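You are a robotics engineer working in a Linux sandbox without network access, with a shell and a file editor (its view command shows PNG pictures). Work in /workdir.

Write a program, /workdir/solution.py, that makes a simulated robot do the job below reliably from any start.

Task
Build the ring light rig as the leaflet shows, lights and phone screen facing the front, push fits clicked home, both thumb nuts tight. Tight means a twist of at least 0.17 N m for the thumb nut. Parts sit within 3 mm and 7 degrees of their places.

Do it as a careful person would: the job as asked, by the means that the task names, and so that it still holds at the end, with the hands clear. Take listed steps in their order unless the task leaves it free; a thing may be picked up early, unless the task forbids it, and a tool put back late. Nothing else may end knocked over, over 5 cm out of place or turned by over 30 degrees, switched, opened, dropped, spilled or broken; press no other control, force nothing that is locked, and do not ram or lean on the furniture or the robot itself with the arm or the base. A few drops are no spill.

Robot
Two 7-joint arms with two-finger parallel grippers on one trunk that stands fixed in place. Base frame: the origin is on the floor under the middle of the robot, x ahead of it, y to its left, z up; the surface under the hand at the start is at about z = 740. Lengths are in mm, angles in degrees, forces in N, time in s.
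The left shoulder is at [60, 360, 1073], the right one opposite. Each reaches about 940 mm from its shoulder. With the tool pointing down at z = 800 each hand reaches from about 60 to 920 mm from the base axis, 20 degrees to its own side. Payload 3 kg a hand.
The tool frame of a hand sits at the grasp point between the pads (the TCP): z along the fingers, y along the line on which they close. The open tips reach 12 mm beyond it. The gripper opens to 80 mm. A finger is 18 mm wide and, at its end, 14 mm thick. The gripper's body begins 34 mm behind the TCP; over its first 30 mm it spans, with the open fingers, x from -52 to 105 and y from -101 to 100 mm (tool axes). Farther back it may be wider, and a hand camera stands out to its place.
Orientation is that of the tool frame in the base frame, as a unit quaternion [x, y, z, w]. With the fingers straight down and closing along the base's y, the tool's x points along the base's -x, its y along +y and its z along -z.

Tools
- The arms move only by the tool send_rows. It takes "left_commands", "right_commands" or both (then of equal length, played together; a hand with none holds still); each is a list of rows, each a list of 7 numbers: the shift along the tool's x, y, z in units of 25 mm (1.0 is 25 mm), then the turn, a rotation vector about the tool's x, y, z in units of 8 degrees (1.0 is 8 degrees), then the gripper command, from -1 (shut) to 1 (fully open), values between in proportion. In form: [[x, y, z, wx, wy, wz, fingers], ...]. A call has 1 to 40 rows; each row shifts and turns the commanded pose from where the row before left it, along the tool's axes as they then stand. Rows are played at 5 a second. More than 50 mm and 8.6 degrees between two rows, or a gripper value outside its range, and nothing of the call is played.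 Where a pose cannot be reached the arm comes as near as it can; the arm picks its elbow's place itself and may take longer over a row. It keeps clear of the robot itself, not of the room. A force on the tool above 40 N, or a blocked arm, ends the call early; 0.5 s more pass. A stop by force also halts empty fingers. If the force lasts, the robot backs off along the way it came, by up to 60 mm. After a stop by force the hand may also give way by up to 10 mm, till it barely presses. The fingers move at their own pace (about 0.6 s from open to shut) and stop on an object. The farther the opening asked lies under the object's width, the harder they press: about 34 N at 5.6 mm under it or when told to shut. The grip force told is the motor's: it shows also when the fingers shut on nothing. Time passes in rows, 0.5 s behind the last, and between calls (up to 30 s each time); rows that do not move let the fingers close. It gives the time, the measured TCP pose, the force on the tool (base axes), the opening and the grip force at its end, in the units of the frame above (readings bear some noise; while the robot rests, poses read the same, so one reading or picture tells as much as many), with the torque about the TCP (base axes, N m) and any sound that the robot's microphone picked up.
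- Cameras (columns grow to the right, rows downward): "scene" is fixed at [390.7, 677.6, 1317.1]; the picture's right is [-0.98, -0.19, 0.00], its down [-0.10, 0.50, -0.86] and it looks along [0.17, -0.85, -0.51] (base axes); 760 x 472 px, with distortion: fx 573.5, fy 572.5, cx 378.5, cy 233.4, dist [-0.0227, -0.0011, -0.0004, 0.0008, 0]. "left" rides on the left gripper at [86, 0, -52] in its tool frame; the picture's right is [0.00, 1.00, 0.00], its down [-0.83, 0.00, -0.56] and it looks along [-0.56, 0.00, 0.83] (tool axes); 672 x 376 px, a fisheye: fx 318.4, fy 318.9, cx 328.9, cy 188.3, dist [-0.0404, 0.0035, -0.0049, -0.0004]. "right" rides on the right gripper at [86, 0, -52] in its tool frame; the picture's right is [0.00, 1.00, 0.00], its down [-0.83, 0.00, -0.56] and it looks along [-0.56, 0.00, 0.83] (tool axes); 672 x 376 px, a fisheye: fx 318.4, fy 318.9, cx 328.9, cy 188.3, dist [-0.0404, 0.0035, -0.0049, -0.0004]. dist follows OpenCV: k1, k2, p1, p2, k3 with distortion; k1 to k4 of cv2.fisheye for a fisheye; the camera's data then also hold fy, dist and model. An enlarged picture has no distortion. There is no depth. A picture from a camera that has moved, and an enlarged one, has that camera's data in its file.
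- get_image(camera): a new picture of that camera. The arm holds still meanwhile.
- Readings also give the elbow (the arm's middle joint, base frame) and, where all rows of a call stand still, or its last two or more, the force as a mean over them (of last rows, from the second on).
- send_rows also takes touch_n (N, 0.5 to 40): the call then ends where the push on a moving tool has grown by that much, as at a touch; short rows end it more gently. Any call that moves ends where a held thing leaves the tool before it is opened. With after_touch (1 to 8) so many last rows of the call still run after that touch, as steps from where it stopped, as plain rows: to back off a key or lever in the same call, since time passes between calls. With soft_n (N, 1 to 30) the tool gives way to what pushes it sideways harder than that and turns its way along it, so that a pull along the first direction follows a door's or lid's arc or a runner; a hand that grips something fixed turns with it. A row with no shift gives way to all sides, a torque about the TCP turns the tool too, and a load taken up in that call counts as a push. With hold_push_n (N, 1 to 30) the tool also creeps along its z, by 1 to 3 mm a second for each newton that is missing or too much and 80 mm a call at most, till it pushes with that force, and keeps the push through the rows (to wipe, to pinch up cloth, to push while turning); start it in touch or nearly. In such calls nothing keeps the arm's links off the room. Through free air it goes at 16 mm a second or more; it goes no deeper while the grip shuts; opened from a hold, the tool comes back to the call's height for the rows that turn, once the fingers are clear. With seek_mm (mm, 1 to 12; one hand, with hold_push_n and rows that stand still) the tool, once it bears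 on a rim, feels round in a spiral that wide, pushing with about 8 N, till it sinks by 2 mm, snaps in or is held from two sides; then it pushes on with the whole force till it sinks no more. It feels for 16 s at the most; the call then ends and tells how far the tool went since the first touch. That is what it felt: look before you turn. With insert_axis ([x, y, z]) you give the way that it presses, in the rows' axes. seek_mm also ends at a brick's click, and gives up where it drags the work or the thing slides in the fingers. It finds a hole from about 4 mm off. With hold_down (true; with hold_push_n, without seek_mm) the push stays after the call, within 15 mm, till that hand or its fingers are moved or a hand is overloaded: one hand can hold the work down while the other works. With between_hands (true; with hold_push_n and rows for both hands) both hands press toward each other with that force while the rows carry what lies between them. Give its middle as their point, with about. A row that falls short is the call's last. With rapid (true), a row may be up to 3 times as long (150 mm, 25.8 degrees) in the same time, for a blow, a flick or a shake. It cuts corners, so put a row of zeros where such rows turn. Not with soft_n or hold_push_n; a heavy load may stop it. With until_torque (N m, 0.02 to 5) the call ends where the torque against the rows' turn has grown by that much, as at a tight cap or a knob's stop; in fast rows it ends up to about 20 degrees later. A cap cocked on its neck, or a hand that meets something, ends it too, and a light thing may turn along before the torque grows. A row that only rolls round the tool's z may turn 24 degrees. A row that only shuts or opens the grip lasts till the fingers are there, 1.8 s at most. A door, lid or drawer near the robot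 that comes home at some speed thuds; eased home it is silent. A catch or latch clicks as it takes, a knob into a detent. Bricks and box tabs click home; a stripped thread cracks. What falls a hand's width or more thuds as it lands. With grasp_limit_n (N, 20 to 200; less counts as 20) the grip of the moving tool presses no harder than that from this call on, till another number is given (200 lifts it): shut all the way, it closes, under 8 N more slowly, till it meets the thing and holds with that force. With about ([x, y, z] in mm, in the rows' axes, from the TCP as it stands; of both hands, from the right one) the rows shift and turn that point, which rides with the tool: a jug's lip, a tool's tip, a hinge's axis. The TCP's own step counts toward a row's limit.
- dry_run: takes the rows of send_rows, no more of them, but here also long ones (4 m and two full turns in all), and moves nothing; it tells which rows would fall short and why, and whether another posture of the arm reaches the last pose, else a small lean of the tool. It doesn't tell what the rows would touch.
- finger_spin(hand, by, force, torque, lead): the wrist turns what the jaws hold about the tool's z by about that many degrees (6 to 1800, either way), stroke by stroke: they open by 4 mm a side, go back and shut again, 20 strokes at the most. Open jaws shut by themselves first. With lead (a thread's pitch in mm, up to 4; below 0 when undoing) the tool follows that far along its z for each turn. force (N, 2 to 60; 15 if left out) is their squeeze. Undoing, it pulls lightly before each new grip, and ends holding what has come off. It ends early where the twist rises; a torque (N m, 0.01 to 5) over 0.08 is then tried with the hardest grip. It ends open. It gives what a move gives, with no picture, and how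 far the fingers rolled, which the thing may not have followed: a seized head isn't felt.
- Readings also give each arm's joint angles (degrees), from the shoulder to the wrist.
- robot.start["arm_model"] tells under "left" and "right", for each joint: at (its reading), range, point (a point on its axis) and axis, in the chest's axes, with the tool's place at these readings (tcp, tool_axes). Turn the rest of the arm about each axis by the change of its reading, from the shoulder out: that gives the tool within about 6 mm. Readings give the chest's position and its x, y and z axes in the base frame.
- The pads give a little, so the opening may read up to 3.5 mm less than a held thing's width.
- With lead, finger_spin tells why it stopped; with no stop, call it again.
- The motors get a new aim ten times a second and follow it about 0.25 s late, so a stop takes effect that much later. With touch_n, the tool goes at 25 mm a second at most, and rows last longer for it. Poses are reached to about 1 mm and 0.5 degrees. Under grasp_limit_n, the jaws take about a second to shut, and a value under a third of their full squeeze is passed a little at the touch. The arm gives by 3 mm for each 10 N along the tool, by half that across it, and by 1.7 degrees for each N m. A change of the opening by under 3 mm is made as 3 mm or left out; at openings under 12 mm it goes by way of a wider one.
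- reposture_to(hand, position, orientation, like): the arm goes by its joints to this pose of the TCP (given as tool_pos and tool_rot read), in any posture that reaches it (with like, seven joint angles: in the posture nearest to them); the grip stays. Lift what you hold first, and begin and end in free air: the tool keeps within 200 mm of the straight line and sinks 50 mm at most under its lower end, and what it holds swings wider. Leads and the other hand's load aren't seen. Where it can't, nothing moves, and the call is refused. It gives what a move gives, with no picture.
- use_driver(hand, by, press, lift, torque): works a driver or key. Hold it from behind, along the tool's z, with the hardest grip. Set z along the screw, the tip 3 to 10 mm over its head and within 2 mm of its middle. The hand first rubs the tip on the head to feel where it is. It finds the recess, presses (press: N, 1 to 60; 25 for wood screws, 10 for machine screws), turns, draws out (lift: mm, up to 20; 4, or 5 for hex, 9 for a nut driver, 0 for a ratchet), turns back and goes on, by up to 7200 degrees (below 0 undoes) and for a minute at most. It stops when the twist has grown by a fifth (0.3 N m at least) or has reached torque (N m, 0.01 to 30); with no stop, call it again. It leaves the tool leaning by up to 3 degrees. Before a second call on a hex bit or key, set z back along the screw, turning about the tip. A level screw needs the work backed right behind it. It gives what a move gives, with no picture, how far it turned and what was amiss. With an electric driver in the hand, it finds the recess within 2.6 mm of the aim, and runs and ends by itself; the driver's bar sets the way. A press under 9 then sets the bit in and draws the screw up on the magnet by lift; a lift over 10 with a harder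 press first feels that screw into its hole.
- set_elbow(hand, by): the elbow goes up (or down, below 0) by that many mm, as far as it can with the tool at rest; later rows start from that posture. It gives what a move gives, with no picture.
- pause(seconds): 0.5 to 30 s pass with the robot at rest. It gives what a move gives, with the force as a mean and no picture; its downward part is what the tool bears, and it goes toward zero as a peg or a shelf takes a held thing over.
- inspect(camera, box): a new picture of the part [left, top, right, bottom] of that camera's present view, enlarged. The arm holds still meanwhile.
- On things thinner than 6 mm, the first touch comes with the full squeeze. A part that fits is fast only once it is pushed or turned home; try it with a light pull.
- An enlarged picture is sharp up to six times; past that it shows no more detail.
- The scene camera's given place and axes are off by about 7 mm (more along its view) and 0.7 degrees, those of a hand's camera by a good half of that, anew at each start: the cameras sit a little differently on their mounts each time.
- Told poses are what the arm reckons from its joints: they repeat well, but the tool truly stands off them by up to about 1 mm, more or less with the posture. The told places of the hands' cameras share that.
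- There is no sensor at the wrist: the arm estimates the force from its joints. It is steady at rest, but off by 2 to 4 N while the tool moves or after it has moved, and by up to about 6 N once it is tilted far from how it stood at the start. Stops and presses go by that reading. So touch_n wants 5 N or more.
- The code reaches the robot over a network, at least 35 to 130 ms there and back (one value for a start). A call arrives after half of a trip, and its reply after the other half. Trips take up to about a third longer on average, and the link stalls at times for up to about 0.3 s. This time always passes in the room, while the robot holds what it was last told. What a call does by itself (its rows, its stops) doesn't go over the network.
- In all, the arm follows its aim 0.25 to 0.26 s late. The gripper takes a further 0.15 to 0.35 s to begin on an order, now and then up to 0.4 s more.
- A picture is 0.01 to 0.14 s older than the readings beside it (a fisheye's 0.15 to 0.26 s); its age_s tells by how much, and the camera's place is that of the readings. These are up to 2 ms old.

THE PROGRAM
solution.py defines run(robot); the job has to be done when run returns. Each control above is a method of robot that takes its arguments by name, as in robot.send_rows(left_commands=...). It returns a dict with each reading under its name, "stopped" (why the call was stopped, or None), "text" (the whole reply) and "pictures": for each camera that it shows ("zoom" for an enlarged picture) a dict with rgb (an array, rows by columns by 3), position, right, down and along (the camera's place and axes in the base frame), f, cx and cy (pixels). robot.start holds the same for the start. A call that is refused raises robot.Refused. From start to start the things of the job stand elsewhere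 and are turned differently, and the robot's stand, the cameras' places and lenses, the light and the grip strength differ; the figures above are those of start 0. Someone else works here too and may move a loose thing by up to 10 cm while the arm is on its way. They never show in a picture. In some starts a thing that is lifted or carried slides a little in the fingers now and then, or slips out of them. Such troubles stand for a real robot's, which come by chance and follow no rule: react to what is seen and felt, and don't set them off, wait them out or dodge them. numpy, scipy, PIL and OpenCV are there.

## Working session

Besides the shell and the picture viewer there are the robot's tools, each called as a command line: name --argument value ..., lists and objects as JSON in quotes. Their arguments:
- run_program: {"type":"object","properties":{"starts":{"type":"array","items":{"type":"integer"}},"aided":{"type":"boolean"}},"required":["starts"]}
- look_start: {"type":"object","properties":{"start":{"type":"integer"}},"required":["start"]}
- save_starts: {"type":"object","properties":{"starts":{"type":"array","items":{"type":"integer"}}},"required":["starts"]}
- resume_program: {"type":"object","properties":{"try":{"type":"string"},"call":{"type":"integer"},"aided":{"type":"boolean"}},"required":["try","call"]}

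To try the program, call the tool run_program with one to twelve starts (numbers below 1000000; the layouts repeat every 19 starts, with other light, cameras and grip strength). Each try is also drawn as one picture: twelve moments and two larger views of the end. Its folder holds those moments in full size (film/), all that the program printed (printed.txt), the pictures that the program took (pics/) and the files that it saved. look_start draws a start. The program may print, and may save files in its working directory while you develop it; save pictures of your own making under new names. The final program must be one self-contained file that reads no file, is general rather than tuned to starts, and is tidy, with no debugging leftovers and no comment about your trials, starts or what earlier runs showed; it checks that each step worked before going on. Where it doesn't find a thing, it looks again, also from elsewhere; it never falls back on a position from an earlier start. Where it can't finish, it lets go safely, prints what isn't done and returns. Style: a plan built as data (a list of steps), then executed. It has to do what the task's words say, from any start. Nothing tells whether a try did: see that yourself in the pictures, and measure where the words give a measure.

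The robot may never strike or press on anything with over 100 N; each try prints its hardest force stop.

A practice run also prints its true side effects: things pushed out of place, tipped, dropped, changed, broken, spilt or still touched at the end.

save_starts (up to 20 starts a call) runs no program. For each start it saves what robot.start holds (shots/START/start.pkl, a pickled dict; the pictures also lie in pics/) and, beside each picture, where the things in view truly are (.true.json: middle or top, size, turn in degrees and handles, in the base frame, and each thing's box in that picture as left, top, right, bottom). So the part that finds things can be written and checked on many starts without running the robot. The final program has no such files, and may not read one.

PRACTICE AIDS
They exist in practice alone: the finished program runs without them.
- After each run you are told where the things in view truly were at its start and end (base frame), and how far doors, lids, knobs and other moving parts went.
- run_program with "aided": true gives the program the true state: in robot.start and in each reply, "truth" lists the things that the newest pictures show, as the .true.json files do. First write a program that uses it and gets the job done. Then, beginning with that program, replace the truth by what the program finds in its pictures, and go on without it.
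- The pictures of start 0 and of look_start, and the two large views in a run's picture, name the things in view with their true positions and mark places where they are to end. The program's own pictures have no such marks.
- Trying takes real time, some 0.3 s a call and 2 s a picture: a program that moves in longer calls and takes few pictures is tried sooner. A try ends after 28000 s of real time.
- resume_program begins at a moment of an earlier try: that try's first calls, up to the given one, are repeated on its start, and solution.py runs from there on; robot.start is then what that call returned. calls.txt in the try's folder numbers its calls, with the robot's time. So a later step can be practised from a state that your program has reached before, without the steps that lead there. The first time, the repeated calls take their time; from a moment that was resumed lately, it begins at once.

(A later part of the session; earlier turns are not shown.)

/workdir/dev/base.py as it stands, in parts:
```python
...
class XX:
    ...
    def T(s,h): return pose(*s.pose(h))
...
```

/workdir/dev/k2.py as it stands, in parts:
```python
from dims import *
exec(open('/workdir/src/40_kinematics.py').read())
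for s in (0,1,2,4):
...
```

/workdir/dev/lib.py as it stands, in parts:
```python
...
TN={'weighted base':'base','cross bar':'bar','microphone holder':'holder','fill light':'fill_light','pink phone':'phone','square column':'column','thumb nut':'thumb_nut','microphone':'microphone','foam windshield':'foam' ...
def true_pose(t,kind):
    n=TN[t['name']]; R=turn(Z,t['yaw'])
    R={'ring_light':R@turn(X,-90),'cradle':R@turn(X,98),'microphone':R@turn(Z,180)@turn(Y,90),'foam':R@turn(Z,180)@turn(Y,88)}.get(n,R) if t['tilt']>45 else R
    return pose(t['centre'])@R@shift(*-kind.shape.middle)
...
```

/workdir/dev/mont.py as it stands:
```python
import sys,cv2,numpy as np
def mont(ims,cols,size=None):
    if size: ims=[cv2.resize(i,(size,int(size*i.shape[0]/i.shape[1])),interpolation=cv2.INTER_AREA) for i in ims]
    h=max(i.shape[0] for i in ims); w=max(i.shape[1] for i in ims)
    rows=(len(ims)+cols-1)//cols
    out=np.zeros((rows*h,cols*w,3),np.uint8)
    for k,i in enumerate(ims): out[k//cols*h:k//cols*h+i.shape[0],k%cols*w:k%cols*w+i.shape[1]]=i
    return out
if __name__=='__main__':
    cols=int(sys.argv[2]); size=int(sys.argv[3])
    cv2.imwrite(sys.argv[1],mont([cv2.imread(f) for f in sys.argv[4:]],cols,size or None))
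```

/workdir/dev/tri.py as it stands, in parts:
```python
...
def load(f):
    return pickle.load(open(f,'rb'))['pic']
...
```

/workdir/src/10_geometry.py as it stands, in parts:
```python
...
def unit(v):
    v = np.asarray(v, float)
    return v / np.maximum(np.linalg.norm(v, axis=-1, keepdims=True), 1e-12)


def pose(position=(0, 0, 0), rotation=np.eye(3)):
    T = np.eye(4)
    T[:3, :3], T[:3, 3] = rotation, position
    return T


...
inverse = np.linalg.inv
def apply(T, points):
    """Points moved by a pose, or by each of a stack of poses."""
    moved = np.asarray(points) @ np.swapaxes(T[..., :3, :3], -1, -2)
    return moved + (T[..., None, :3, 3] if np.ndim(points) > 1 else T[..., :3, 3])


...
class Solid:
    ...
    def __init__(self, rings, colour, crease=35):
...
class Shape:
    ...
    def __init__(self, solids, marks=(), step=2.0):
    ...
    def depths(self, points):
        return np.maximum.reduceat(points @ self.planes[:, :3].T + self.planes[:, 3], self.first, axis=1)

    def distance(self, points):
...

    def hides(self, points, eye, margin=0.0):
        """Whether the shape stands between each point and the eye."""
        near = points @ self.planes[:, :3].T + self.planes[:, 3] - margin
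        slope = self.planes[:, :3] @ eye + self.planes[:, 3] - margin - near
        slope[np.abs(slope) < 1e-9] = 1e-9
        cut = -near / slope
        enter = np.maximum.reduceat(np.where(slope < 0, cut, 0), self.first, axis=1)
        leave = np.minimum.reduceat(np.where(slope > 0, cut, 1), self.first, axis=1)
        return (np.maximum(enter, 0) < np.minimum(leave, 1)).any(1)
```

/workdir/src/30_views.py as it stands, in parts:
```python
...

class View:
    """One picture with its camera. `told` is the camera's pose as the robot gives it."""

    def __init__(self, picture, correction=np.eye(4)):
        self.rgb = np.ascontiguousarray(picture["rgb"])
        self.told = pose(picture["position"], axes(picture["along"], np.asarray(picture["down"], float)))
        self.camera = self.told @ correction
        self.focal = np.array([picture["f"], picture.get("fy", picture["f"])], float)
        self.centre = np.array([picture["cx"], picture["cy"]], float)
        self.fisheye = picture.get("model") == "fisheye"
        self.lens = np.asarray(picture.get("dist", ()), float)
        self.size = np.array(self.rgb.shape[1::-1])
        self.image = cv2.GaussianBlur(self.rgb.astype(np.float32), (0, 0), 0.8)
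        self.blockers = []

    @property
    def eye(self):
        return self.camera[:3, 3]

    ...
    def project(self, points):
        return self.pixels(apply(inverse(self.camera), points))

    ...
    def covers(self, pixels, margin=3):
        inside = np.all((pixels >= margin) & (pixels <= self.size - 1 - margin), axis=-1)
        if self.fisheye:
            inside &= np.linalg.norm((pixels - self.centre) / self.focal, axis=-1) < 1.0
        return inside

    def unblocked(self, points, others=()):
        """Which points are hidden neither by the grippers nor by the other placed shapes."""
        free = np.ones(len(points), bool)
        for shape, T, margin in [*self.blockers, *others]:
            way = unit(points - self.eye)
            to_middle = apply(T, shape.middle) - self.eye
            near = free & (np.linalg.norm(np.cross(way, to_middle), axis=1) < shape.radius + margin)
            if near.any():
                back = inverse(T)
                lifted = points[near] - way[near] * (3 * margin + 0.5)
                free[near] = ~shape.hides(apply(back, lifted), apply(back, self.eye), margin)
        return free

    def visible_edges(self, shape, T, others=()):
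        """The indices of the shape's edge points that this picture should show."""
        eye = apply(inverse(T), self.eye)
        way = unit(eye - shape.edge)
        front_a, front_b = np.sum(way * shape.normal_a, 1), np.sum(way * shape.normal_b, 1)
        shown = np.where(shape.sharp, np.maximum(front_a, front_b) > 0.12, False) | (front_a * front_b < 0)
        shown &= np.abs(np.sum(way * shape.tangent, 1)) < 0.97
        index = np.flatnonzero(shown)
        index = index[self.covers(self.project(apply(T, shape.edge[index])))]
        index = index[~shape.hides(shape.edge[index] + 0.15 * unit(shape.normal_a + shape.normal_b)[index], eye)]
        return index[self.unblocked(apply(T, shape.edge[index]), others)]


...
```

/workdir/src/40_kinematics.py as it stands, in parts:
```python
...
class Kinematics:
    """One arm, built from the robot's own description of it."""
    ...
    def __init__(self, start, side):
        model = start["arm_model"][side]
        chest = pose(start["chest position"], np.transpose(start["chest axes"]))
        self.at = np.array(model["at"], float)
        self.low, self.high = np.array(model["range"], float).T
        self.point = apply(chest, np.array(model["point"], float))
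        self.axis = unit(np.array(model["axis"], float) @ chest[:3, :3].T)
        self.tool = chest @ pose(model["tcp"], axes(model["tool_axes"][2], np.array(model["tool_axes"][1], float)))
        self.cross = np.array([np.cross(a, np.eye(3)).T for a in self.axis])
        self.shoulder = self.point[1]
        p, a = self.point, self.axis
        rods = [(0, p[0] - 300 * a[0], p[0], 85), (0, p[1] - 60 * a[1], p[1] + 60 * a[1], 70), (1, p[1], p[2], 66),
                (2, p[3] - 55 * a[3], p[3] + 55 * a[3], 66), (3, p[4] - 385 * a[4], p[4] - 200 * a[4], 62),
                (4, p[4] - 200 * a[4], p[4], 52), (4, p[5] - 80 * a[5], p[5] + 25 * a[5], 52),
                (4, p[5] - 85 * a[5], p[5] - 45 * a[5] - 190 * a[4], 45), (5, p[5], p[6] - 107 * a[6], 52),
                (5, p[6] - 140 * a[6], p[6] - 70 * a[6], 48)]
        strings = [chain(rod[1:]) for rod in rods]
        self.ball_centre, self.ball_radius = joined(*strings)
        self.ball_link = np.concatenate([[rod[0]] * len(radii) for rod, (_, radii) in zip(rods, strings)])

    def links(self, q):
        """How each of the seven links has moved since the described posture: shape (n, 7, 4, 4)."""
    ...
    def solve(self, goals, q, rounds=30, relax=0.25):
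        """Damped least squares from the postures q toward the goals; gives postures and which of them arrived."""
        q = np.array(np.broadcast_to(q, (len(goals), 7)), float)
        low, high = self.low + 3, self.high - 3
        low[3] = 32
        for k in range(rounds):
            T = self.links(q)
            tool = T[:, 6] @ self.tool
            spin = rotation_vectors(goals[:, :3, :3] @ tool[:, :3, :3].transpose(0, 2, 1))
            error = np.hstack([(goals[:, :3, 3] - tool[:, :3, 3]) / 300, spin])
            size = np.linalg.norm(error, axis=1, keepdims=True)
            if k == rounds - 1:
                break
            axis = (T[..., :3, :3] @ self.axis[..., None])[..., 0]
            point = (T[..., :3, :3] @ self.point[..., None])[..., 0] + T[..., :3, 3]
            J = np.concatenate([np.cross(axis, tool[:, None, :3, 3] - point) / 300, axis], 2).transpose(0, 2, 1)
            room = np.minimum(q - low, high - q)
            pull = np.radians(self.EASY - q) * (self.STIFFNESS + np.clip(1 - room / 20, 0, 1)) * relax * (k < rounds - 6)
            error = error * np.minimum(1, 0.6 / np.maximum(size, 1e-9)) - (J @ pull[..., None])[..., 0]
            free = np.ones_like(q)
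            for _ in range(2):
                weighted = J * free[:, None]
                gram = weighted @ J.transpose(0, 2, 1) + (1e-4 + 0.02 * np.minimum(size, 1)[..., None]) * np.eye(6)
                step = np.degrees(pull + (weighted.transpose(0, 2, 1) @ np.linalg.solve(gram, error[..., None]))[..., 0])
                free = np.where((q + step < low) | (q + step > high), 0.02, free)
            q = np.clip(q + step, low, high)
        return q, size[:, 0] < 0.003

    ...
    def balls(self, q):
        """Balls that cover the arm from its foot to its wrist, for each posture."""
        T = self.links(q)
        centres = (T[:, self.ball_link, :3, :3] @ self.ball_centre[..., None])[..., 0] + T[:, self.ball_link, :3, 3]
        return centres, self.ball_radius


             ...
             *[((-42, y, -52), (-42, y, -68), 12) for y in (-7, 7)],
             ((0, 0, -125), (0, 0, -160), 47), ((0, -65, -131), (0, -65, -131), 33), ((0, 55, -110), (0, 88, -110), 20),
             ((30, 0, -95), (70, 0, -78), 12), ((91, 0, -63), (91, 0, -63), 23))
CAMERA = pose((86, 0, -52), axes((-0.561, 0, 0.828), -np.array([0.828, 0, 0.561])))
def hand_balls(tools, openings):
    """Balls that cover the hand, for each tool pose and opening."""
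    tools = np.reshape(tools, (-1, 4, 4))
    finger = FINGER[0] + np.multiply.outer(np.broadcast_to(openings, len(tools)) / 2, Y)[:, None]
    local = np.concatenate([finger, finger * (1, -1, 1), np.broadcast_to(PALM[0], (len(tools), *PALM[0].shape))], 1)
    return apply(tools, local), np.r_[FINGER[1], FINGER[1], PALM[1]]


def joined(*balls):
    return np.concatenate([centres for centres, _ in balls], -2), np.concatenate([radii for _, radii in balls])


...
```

View /workdir/dev/m1.png

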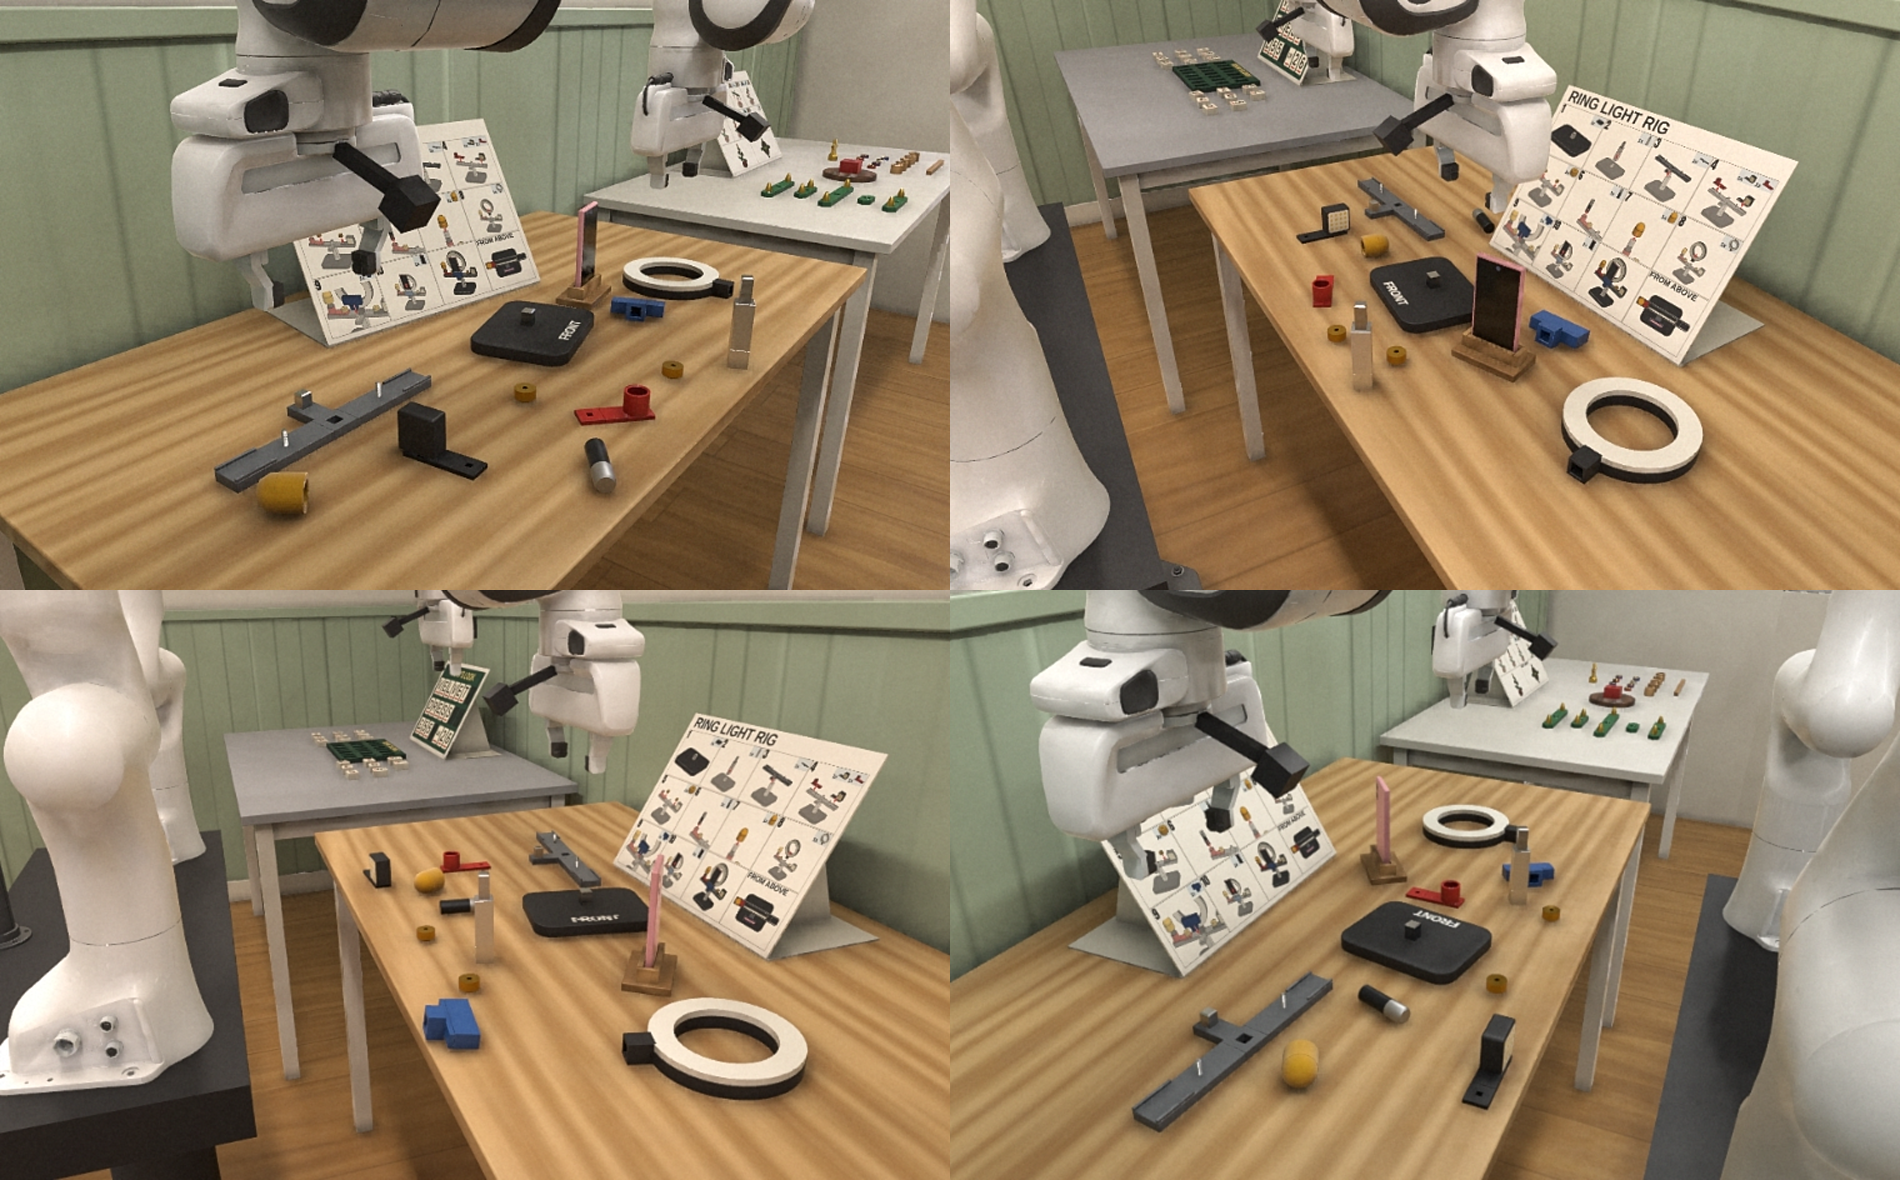

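```bash
cd /workdir && python3 - <<'EOF'
s=open('src/40_kinematics.py').read()
a=s.index("        T = self.links(q)\n        centres ="); b=s.index("        return centres, self.ball_radius")
s=s[:a]+"        T = self.links(q)[:, self.ball_link]\n        return (T[..., :3, :3] @ self.ball_centre[..., None])[..., 0] + T[..., :3, 3], self.ball_radius"+s[b+len("        return centres, self.ball_radius"):]
open('src/40_kinematics.py','w').write(s)
EOF
cd dev && sed -i 's/^cv2.imwrite.*/cv2.imwrite("m1.png",mont(ims,2,760))/; s/\[(round(T\[2,0\].*astype(object)\]\]/[tuple(np.round(T[2,:3],1).tolist()) for T in k.rests]/' t2.py && python3 t2.py | tail -14
```

```text
192
base 952 1749 rests [(0.0, 0.0, 1.0)] 47 376 0.05
column 436 1292 rests [(0.0, 1.0, 0.0), (0.0, 0.0, 1.0)] 162 275 0.04
bar 970 1769 rests [(0.0, 0.0, 1.0), (0.0, -0.7, -0.7), (0.0, 0.0, -1.0), (0.0, -1.0, 0.0)] 276 337 0.12
holder 826 993 rests [(0.0, 0.0, 1.0), (-0.0, -1.0, 0.0), (-0.0, 1.0, 0.0), (-0.4, 0.0, -0.9), (1.0, 0.0, -0.1)] 276 403 0.05
fill_light 882 1657 rests [(0.0, 1.0, -0.0), (0.0, -1.0, -0.0), (0.0, 0.0, 1.0), (0.7, 0.0, -0.7), (-0.0, 0.0, -1.0), (-1.0, 0.0, 0.0)] 316 300 0.06
thumb_nut 444 258 rests [(-0.0, 0.0, -1.0), (0.0, 0.0, 1.0), (-0.5, 0.9, 0.0)] 192 330 0.05
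microphone 1440 603 rests [(0.5, 0.9, 0.0), (0.0, 0.0, 1.0), (-0.0, 0.0, -1.0)] 226 422 0.1
foam 1376 741 rests [(1.0, 0.1, 0.0), (0.0, 0.0, 1.0), (0.3, 0.0, -1.0), (-0.0, 0.0, -1.0)] 192 531 0.11
ring_light 732 1234 rests [(0.0, 1.0, 0.0), (0.0, -1.0, 0.0), (0.0, 0.0, 1.0)] 820 378 0.47
cradle 494 1357 rests [(0.0, 1.0, -0.1), (-0.0, 0.0, -1.0), (0.0, 0.0, 1.0), (0.6, 0.0, 0.8), (1.0, 0.0, 0.0)] 236 288 0.06
phone 864 1545 rests [(0.0, 0.0, 1.0), (0.0, -1.0, 0.0), (0.0, 1.0, 0.0)] 238 284 0.06
phone_rest 334 980 rests [(0.0, 0.0, 1.0), (-0.0, 0.0, -1.0), (0.0, 0.7, -0.7), (0.0, -0.7, -0.7)] 0 343 0.01
leaflet 368 1655 rests [(0.0, 0.0, 1.0)] 0 286 0.01
```

View /workdir/dev/m1.png

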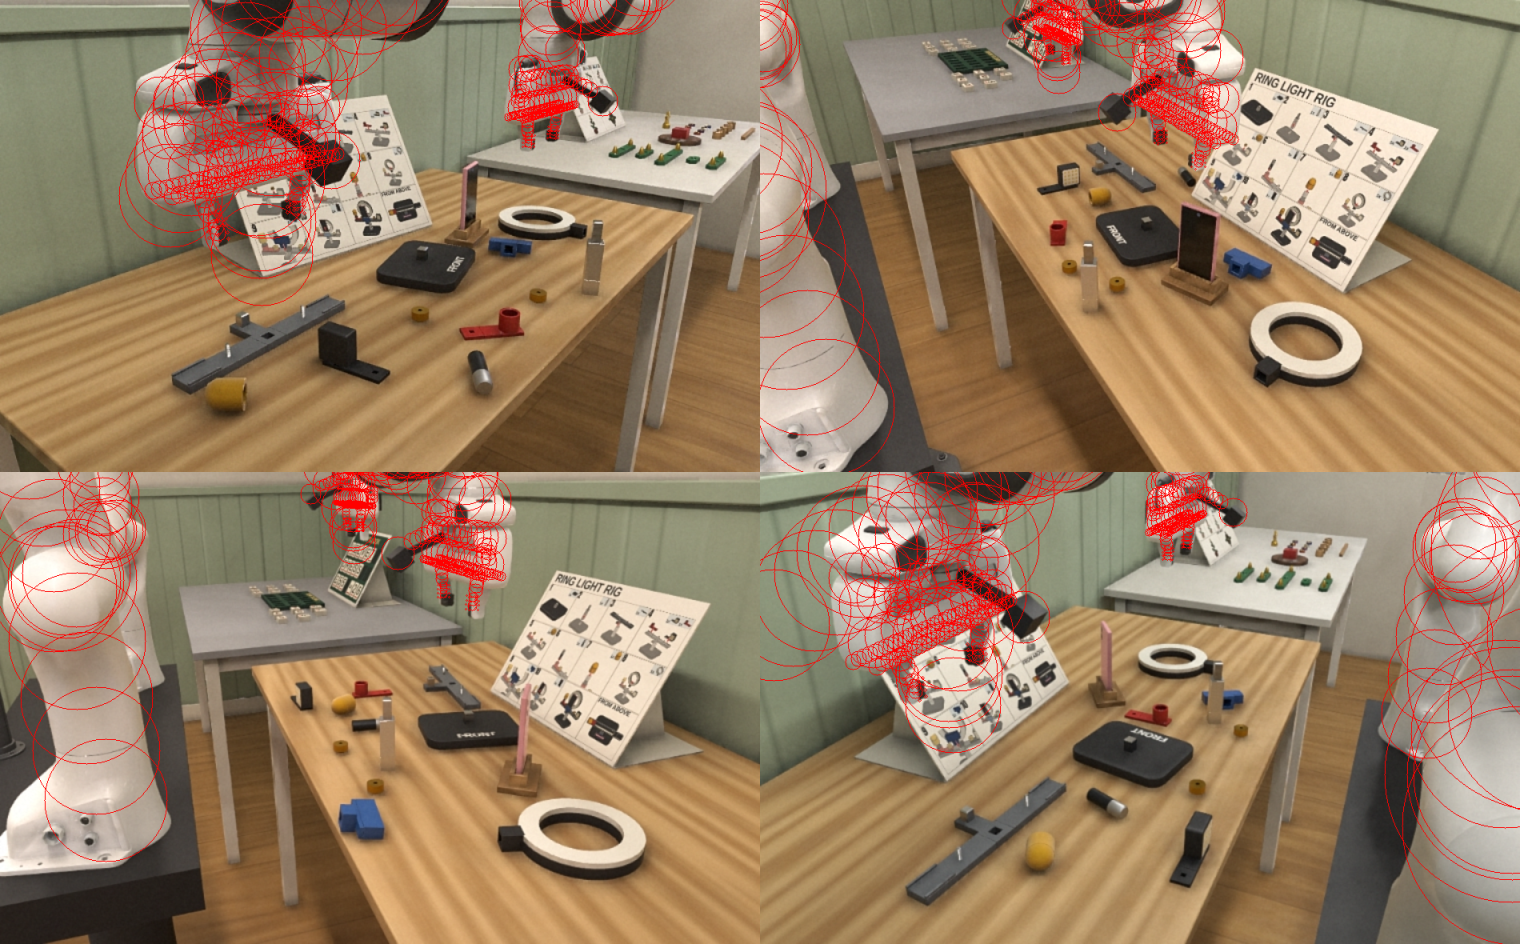

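```bash
cd /workdir/dev && python3 - <<'EOF'
from lib import *
for n in (3,):
  s=pickle.load(open(f'../shots/{n}/start.pkl','rb'))
  for h in('left','right'):
    m=s['arm_model'][h]; print(h,np.round(m['at']),'\n',np.c_[m['point'],m['axis']],m['tcp'],m['range'])
EOF
```

```text
left [  7.   7.   5. 121.  -1.  52.  12.] 
 [[ 60.   360.     0.     0.     0.    -1.  ]
 [ 60.   360.     0.     0.12   0.99   0.  ]
 [ 96.6  355.6  313.8   -0.12   0.01  -0.99]
 [176.7  338.5  304.3    0.21   0.98  -0.01]
 [522.   263.4  132.7   -0.77   0.17   0.62]
 [522.   263.4  132.7    0.22   0.98   0.  ]
 [607.9  244.4   25.7   -0.     0.     1.  ]] [608.0, 244.4, -74.3] [[-164.0, 164.0], [-99.0, 99.0], [-164.0, 164.0], [6.0, 174.0], [-164.0, 164.0], [-33.0, 179.0], [-209.0, 119.0]]
right [  3.   3.  -1. 128.   0.  49.   3.] 
 [[  60.   -360.      0.      0.      0.      1.  ]
 [  60.   -360.      0.     -0.06    1.      0.  ]
 [  78.7  -358.9   315.4     0.06    0.      1.  ]
 [ 161.   -355.2   310.6    -0.04    1.     -0.  ]
 [ 503.8  -340.1   119.4     0.75    0.03   -0.66]
 [ 503.8  -340.1   119.4    -0.04    1.     -0.  ]
 [ 591.6  -336.2    12.4    -0.     -0.     -1.  ]] [591.6, -336.3, -87.6] [[-164.0, 164.0], [-99.0, 99.0], [-164.0, 164.0], [6.0, 174.0], [-164.0, 164.0], [-33.0, 179.0], [-209.0, 119.0]]
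```

```bash
cd /workdir && python3 - <<'EOF'
s=open('src/40_kinematics.py').read()
a=s.index("        p, a = self.point, self.axis"); b=s.index("        strings =")
s=s[:a]+'''        p, a, tool = self.point, self.axis, self.tool[:3, 2]
        forearm = a[4] * np.sign(a[4] @ (p[4] - p[3]))
        rods = [(0, p[0] - 300 * Z, p[0], 85), (0, p[1] - 60 * a[1], p[1] + 60 * a[1], 70), (1, p[1], p[2], 66),
                (2, p[3] - 55 * a[3], p[3] + 55 * a[3], 66), (3, p[4] - 385 * forearm, p[4] - 200 * forearm, 62),
                (4, p[5] - 75 * a[5], p[5] + 75 * a[5], 52), (5, p[5], p[6] - 107 * tool, 52),
                (5, p[6] - 140 * tool, p[6] - 70 * tool, 48)]
        rods += [(4, p[5] + 80 * side * a[5], p[5] + 25 * side * a[5] - 200 * forearm, 45) for side in (-1, 1)]
'''+s[b:]
s=s.replace('''             ((0, 0, -125), (0, 0, -160), 47), ((0, -65, -131), (0, -65, -131), 33), ((0, 55, -110), (0, 88, -110), 20),
''','''             ((0, 0, -125), (0, 0, -160), 47), ((0, -68, -128), (0, 68, -128), 33),
''')
open('src/40_kinematics.py','w').write(s)
s=open('src/30_views.py').read()
s=s.replace('''    def __init__(self, picture, correction=np.eye(4)):
''','''    def __init__(self, picture, correction=np.eye(4), balls=(np.empty((0, 3)), np.empty(0))):
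''').replace("        self.blockers = []\n","        self.balls = balls\n")
a=s.index("    def unblocked(self"); b=s.index("    def visible_edges")
s=s[:a]+'''    def unblocked(self, points, others=()):
        return in_sight(points, self.eye, self.balls, others)

'''+s[b:]
s=s.replace('''class View:''','''def in_sight(points, eye, balls, shapes):
    """Which points are hidden from the eye neither by the balls nor by the placed shapes."""
    way, far = unit(points - eye), np.linalg.norm(points - eye, axis=1)
    centres, radii = balls[0] - eye, balls[1] + 2
    apart_from_eye = np.linalg.norm(centres, axis=1) > radii + 10
    centres, radii = centres[apart_from_eye], radii[apart_from_eye]
    along = way @ centres.T
    free = ~((np.sum(centres ** 2, 1) - along ** 2 < radii ** 2) & (along > 0) & (along < far[:, None])).any(1)
    for shape, T in shapes:
        near = free & (np.linalg.norm(np.cross(way, apply(T, shape.middle) - eye), axis=1) < shape.radius)
        if near.any():
            back = inverse(T)
            free[near] = ~shape.hides(apply(back, points[near] - 1.5 * way[near]), apply(back, eye))
    return free


class View:''')
open('src/30_views.py','w').write(s)
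s=open('src/10_geometry.py').read()
s=s.replace("def hides(self, points, eye, margin=0.0):","def hides(self, points, eye):").replace(" + self.planes[:, 3] - margin\n"," + self.planes[:, 3]\n").replace("self.planes[:, 3] - margin - near","self.planes[:, 3] - near")
open('src/10_geometry.py','w').write(s)
EOF
cat >> dev/lib.py <<'EOF'
def load_survey(n,run='011'):
    out,truth=pickle.load(open(f'/workdir/runs/{run}_start{n}/survey.pkl','rb'))
    st=out[0][2]; K={h:Kinematics(st,h) for h in('left','right')}; views=[]
    for side,pic,rd in out:
        balls=[]
        for h in K:
            q=np.array([rd[h+'_joint angles']]); T=pose(rd[h+'_tool_pos'],Rotation.from_quat(rd[h+'_tool_rot']).as_matrix())
            c,r=joined(K[h].balls(q),hand_balls(T,rd[h+'_grip_width'])); balls.append((c[0],r))
        v=View(pic,balls=joined(*balls)); v.side=side; views.append(v)
    T=[]
    for t in truth:
        if not any(t['name']==u['name'] and np.abs(np.subtract(t['centre'],u['centre'])).max()<5 for u in T): T.append(t)
    return st,views,T
EOF
cat > dev/t3.py <<'EOF'
from lib import *
import collections
KI={n:globals()[n]() for n in TN.values()}
S=collections.defaultdict(list)
for n in range(10):
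    st,views,truth=load_survey(n)
    items=[(TN[t['name']],true_pose(t,KI[TN[t['name']]])) for t in truth]
    for v in views:
        g=np.stack(np.meshgrid(np.arange(520,850,10),np.arange(-700,400,10),[740.]),-1).reshape(-1,3)
        u=v.project(g); ok=v.covers(u); u=u[ok].astype(int)
        L=np.log(v.image+8); wood=np.median(L[u[:,1],u[:,0]],0)
        d=L-wood
        f=np.stack([d.mean(2),d[...,0]-d[...,1],d[...,1]-d[...,2]],-1)
        ok=v.unblocked(g[ok],[(KI[m].shape,T) for m,T in items]); S['table'].append(f[u[ok,1],u[ok,0]][::5]); S['abs'].append([[wood.mean(),wood[0]-wood[1],wood[1]-wood[2]]])
        for i,(m,T) in enumerate(items):
            sh=KI[m].shape; p=apply(T,sh.skin); nn=sh.skin_normal@T[:3,:3].T
            ok=(np.sum(unit(v.eye-p)*nn,1)>0.5)&v.covers(v.project(p))
            ok&=v.unblocked(p,[(KI[a].shape,B) for a,B in items])
            if ok.sum()<10: continue
            mask=np.zeros(v.rgb.shape[:2],np.uint8)
            for s in sh.solids: cv2.fillConvexPoly(mask,cv2.convexHull(v.project(apply(T,s.points)).astype(np.int32)),1)
            mask=cv2.erode(mask,np.ones((9,9)))
            u=v.project(p).astype(int)
            ok[ok]&=mask[u[ok,1],u[ok,0]]>0
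            for c in np.unique(sh.skin_colour):
                for up in (0,1):
                    k=ok&(sh.skin_colour==c)&((nn[:,2]>0.7)==up)
                    if k.any(): S[f'{m}/{c}/{up}'].append(f[u[k,1],u[k,0]])
for k in S:
    a=np.vstack(S[k]); print(f'{k:24}{len(a):6}',*[np.percentile(a[:,j],[2,15,50,85,98]).round(2) for j in range(3)])
EOF
cd dev && python3 t3.py
```

```text
table                    37027 [-0.42 -0.1   0.02  0.13  0.2 ] [-0.06 -0.03 -0.01  0.02  0.04] [-0.13 -0.03  0.01  0.04  0.07]
abs                         70 [4.74 4.79 4.9  4.99 5.14] [0.2  0.21 0.22 0.24 0.28] [0.35 0.36 0.38 0.4  0.42]
base/any/1                2503 [-0.9  -0.74 -0.03  0.26  0.38] [-0.22 -0.21 -0.2  -0.19 -0.17] [-0.35 -0.34 -0.32 -0.3  -0.27]
base/black/0               788 [-1.52 -1.37 -1.04 -0.77 -0.39] [-0.21 -0.19 -0.14 -0.05  0.01] [-0.36 -0.34 -0.28 -0.13  0.01]
base/black/1             36901 [-1.05 -0.9  -0.82 -0.66  0.21] [-0.22 -0.21 -0.2  -0.18 -0.14] [-0.37 -0.35 -0.33 -0.31 -0.27]
base/steel/0               658 [-1.67 -1.46 -1.07 -0.23  0.17] [-0.25 -0.21 -0.19 -0.17 -0.13] [-0.4  -0.36 -0.33 -0.29 -0.25]
base/steel/1               330 [-1.05 -0.74 -0.11  0.05  0.29] [-0.22 -0.2  -0.19 -0.16 -0.14] [-0.35 -0.33 -0.29 -0.26 -0.23]
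bar/grey/0                1782 [-0.83 -0.61 -0.36 -0.13 -0.08] [-0.24 -0.23 -0.2  -0.09 -0.01] [-0.38 -0.37 -0.35 -0.2  -0.04]
bar/grey/1               19344 [-0.67 -0.28 -0.17 -0.11 -0.02] [-0.25 -0.23 -0.22 -0.21 -0.08] [-0.39 -0.38 -0.35 -0.33 -0.16]
bar/steel/0                605 [-0.68 -0.53 -0.24  0.16  0.44] [-0.25 -0.22 -0.2  -0.1  -0.05] [-0.38 -0.36 -0.33 -0.21 -0.13]
holder/red/0              1974 [-1.56 -1.17 -1.02 -0.82 -0.49] [0.51 0.76 0.92 1.03 1.25] [-0.28 -0.2  -0.09 -0.01  0.07]
holder/red/1              6315 [-2.   -1.43 -0.56 -0.32 -0.13] [0.26 0.5  0.76 1.07 1.43] [-0.33 -0.3  -0.26 -0.19 -0.04]
fill_light/black/0        3687 [-1.4  -1.26 -1.04  0.06  0.17] [-0.19 -0.14 -0.11 -0.08 -0.02] [-0.34 -0.3  -0.21 -0.09 -0.03]
fill_light/black/1        6233 [-1.2  -0.95 -0.77 -0.6  -0.29] [-0.22 -0.2  -0.19 -0.14 -0.02] [-0.37 -0.35 -0.32 -0.26 -0.09]
phone/black/0             8808 [-1.94 -1.51 -1.34 -1.1   0.09] [-0.33 -0.07  0.01  0.06  0.16] [-0.69 -0.3  -0.04  0.03  0.13]
phone/pink/0              9029 [-1.93 -1.5  -1.34 -1.04  0.13] [-0.33 -0.07  0.01  0.07  0.16] [-0.68 -0.3  -0.04  0.03  0.13]
column/steel/0            3754 [-0.57 -0.31 -0.2  -0.11  0.13] [-0.17 -0.07  0.    0.02  0.05] [-0.31 -0.18 -0.03  0.02  0.05]
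thumb_nut/yellow/1        1796 [-1.23 -0.76 -0.42  0.12  0.4 ] [-0.19 -0.05  0.06  0.11  0.22] [0.16 0.41 0.65 0.8  1.1 ]
thumb_nut/yellow/0          41 [-1.06 -0.98 -0.75 -0.5  -0.23] [0.05 0.08 0.16 0.25 0.27] [0.58 0.68 0.9  1.28 1.41]
microphone/black/0         347 [-1.54 -1.36 -1.02 -0.68 -0.32] [-0.23 -0.22 -0.17 -0.03  0.01] [-0.4  -0.37 -0.32 -0.1   0.01]
microphone/black/1        1354 [-1.41 -1.22 -0.9  -0.52 -0.08] [-0.24 -0.22 -0.2  -0.15 -0.01] [-0.41 -0.38 -0.35 -0.25 -0.04]
microphone/steel/1         535 [-1.06 -0.27  0.09  0.35  0.49] [-0.22 -0.21 -0.19 -0.16 -0.07] [-0.36 -0.35 -0.31 -0.25 -0.15]
foam/yellow/0             2397 [-1.2  -0.6  -0.35 -0.2  -0.05] [0.04 0.06 0.08 0.11 0.14] [0.23 0.44 0.67 0.82 0.88]
foam/yellow/1             3470 [-0.44 -0.29 -0.18 -0.07  0.04] [0.01 0.04 0.06 0.08 0.1 ] [0.21 0.49 0.72 0.84 0.89]
ring_light/black/0         686 [-1.64 -1.46 -0.84  0.08  0.5 ] [-0.2  -0.17 -0.11 -0.03  0.04] [-0.34 -0.29 -0.22 -0.11  0.03]
ring_light/white/0        1814 [-1.39 -0.65  0.13  0.51  0.56] [-0.21 -0.2  -0.16 -0.09  0.01] [-0.33 -0.31 -0.27 -0.18 -0.01]
cradle/blue/0             1347 [-1.8  -0.99 -0.63 -0.32 -0.05] [-0.67 -0.6  -0.48 -0.37 -0.24] [-0.88 -0.82 -0.75 -0.65 -0.45]
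cradle/blue/1            10641 [-0.73 -0.4  -0.3  -0.11 -0.01] [-0.69 -0.63 -0.55 -0.41 -0.32] [-0.86 -0.82 -0.77 -0.67 -0.59]
phone_rest/wood/0         2056 [-1.34 -0.59 -0.44 -0.27 -0.12] [0.01 0.04 0.07 0.1  0.12] [-0.06  0.02  0.08  0.13  0.18]
column/steel/1             648 [-0.41 -0.21  0.01  0.34  0.57] [-0.21 -0.19 -0.15 -0.06  0.  ] [-0.35 -0.33 -0.27 -0.15 -0.01]
ring_light/black/1         575 [-1.33 -0.87 -0.69 -0.34  0.54] [-0.22 -0.21 -0.19 -0.16 -0.08] [-0.36 -0.35 -0.32 -0.29 -0.19]
ring_light/white/1        7098 [-0.2   0.42  0.52  0.56  0.6 ] [-0.23 -0.21 -0.2  -0.19 -0.13] [-0.38 -0.32 -0.3  -0.28 -0.22]
phone_rest/wood/1         5702 [-1.47 -0.67 -0.35 -0.22 -0.09] [0.   0.03 0.06 0.09 0.15] [-0.23 -0.03  0.04  0.1   0.16]
bar/steel/1                110 [-0.58 -0.25 -0.07  0.06  0.28] [-0.23 -0.21 -0.19 -0.16 -0.14] [-0.36 -0.33 -0.28 -0.24 -0.21]
microphone/steel/0         158 [-1.08 -0.42 -0.11  0.23  0.44] [-0.21 -0.19 -0.16 -0.09  0.02] [-0.36 -0.33 -0.28 -0.18  0.02]
phone/pink/1               197 [-1.06 -0.17  0.18  0.36  0.44] [-0.09  0.03  0.08  0.11  0.14] [-0.39 -0.37 -0.35 -0.21 -0.01]
leaflet/paper/0           5956 [-0.81 -0.04  0.42  0.51  0.54] [-0.22 -0.19 -0.18 -0.16  0.  ] [-0.37 -0.3  -0.29 -0.26 -0.07]
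fill_light/any/0          1450 [-1.14 -0.25  0.03  0.13  0.2 ] [-0.15 -0.12 -0.1  -0.08 -0.05] [-0.26 -0.19 -0.11 -0.06  0.  ]
```

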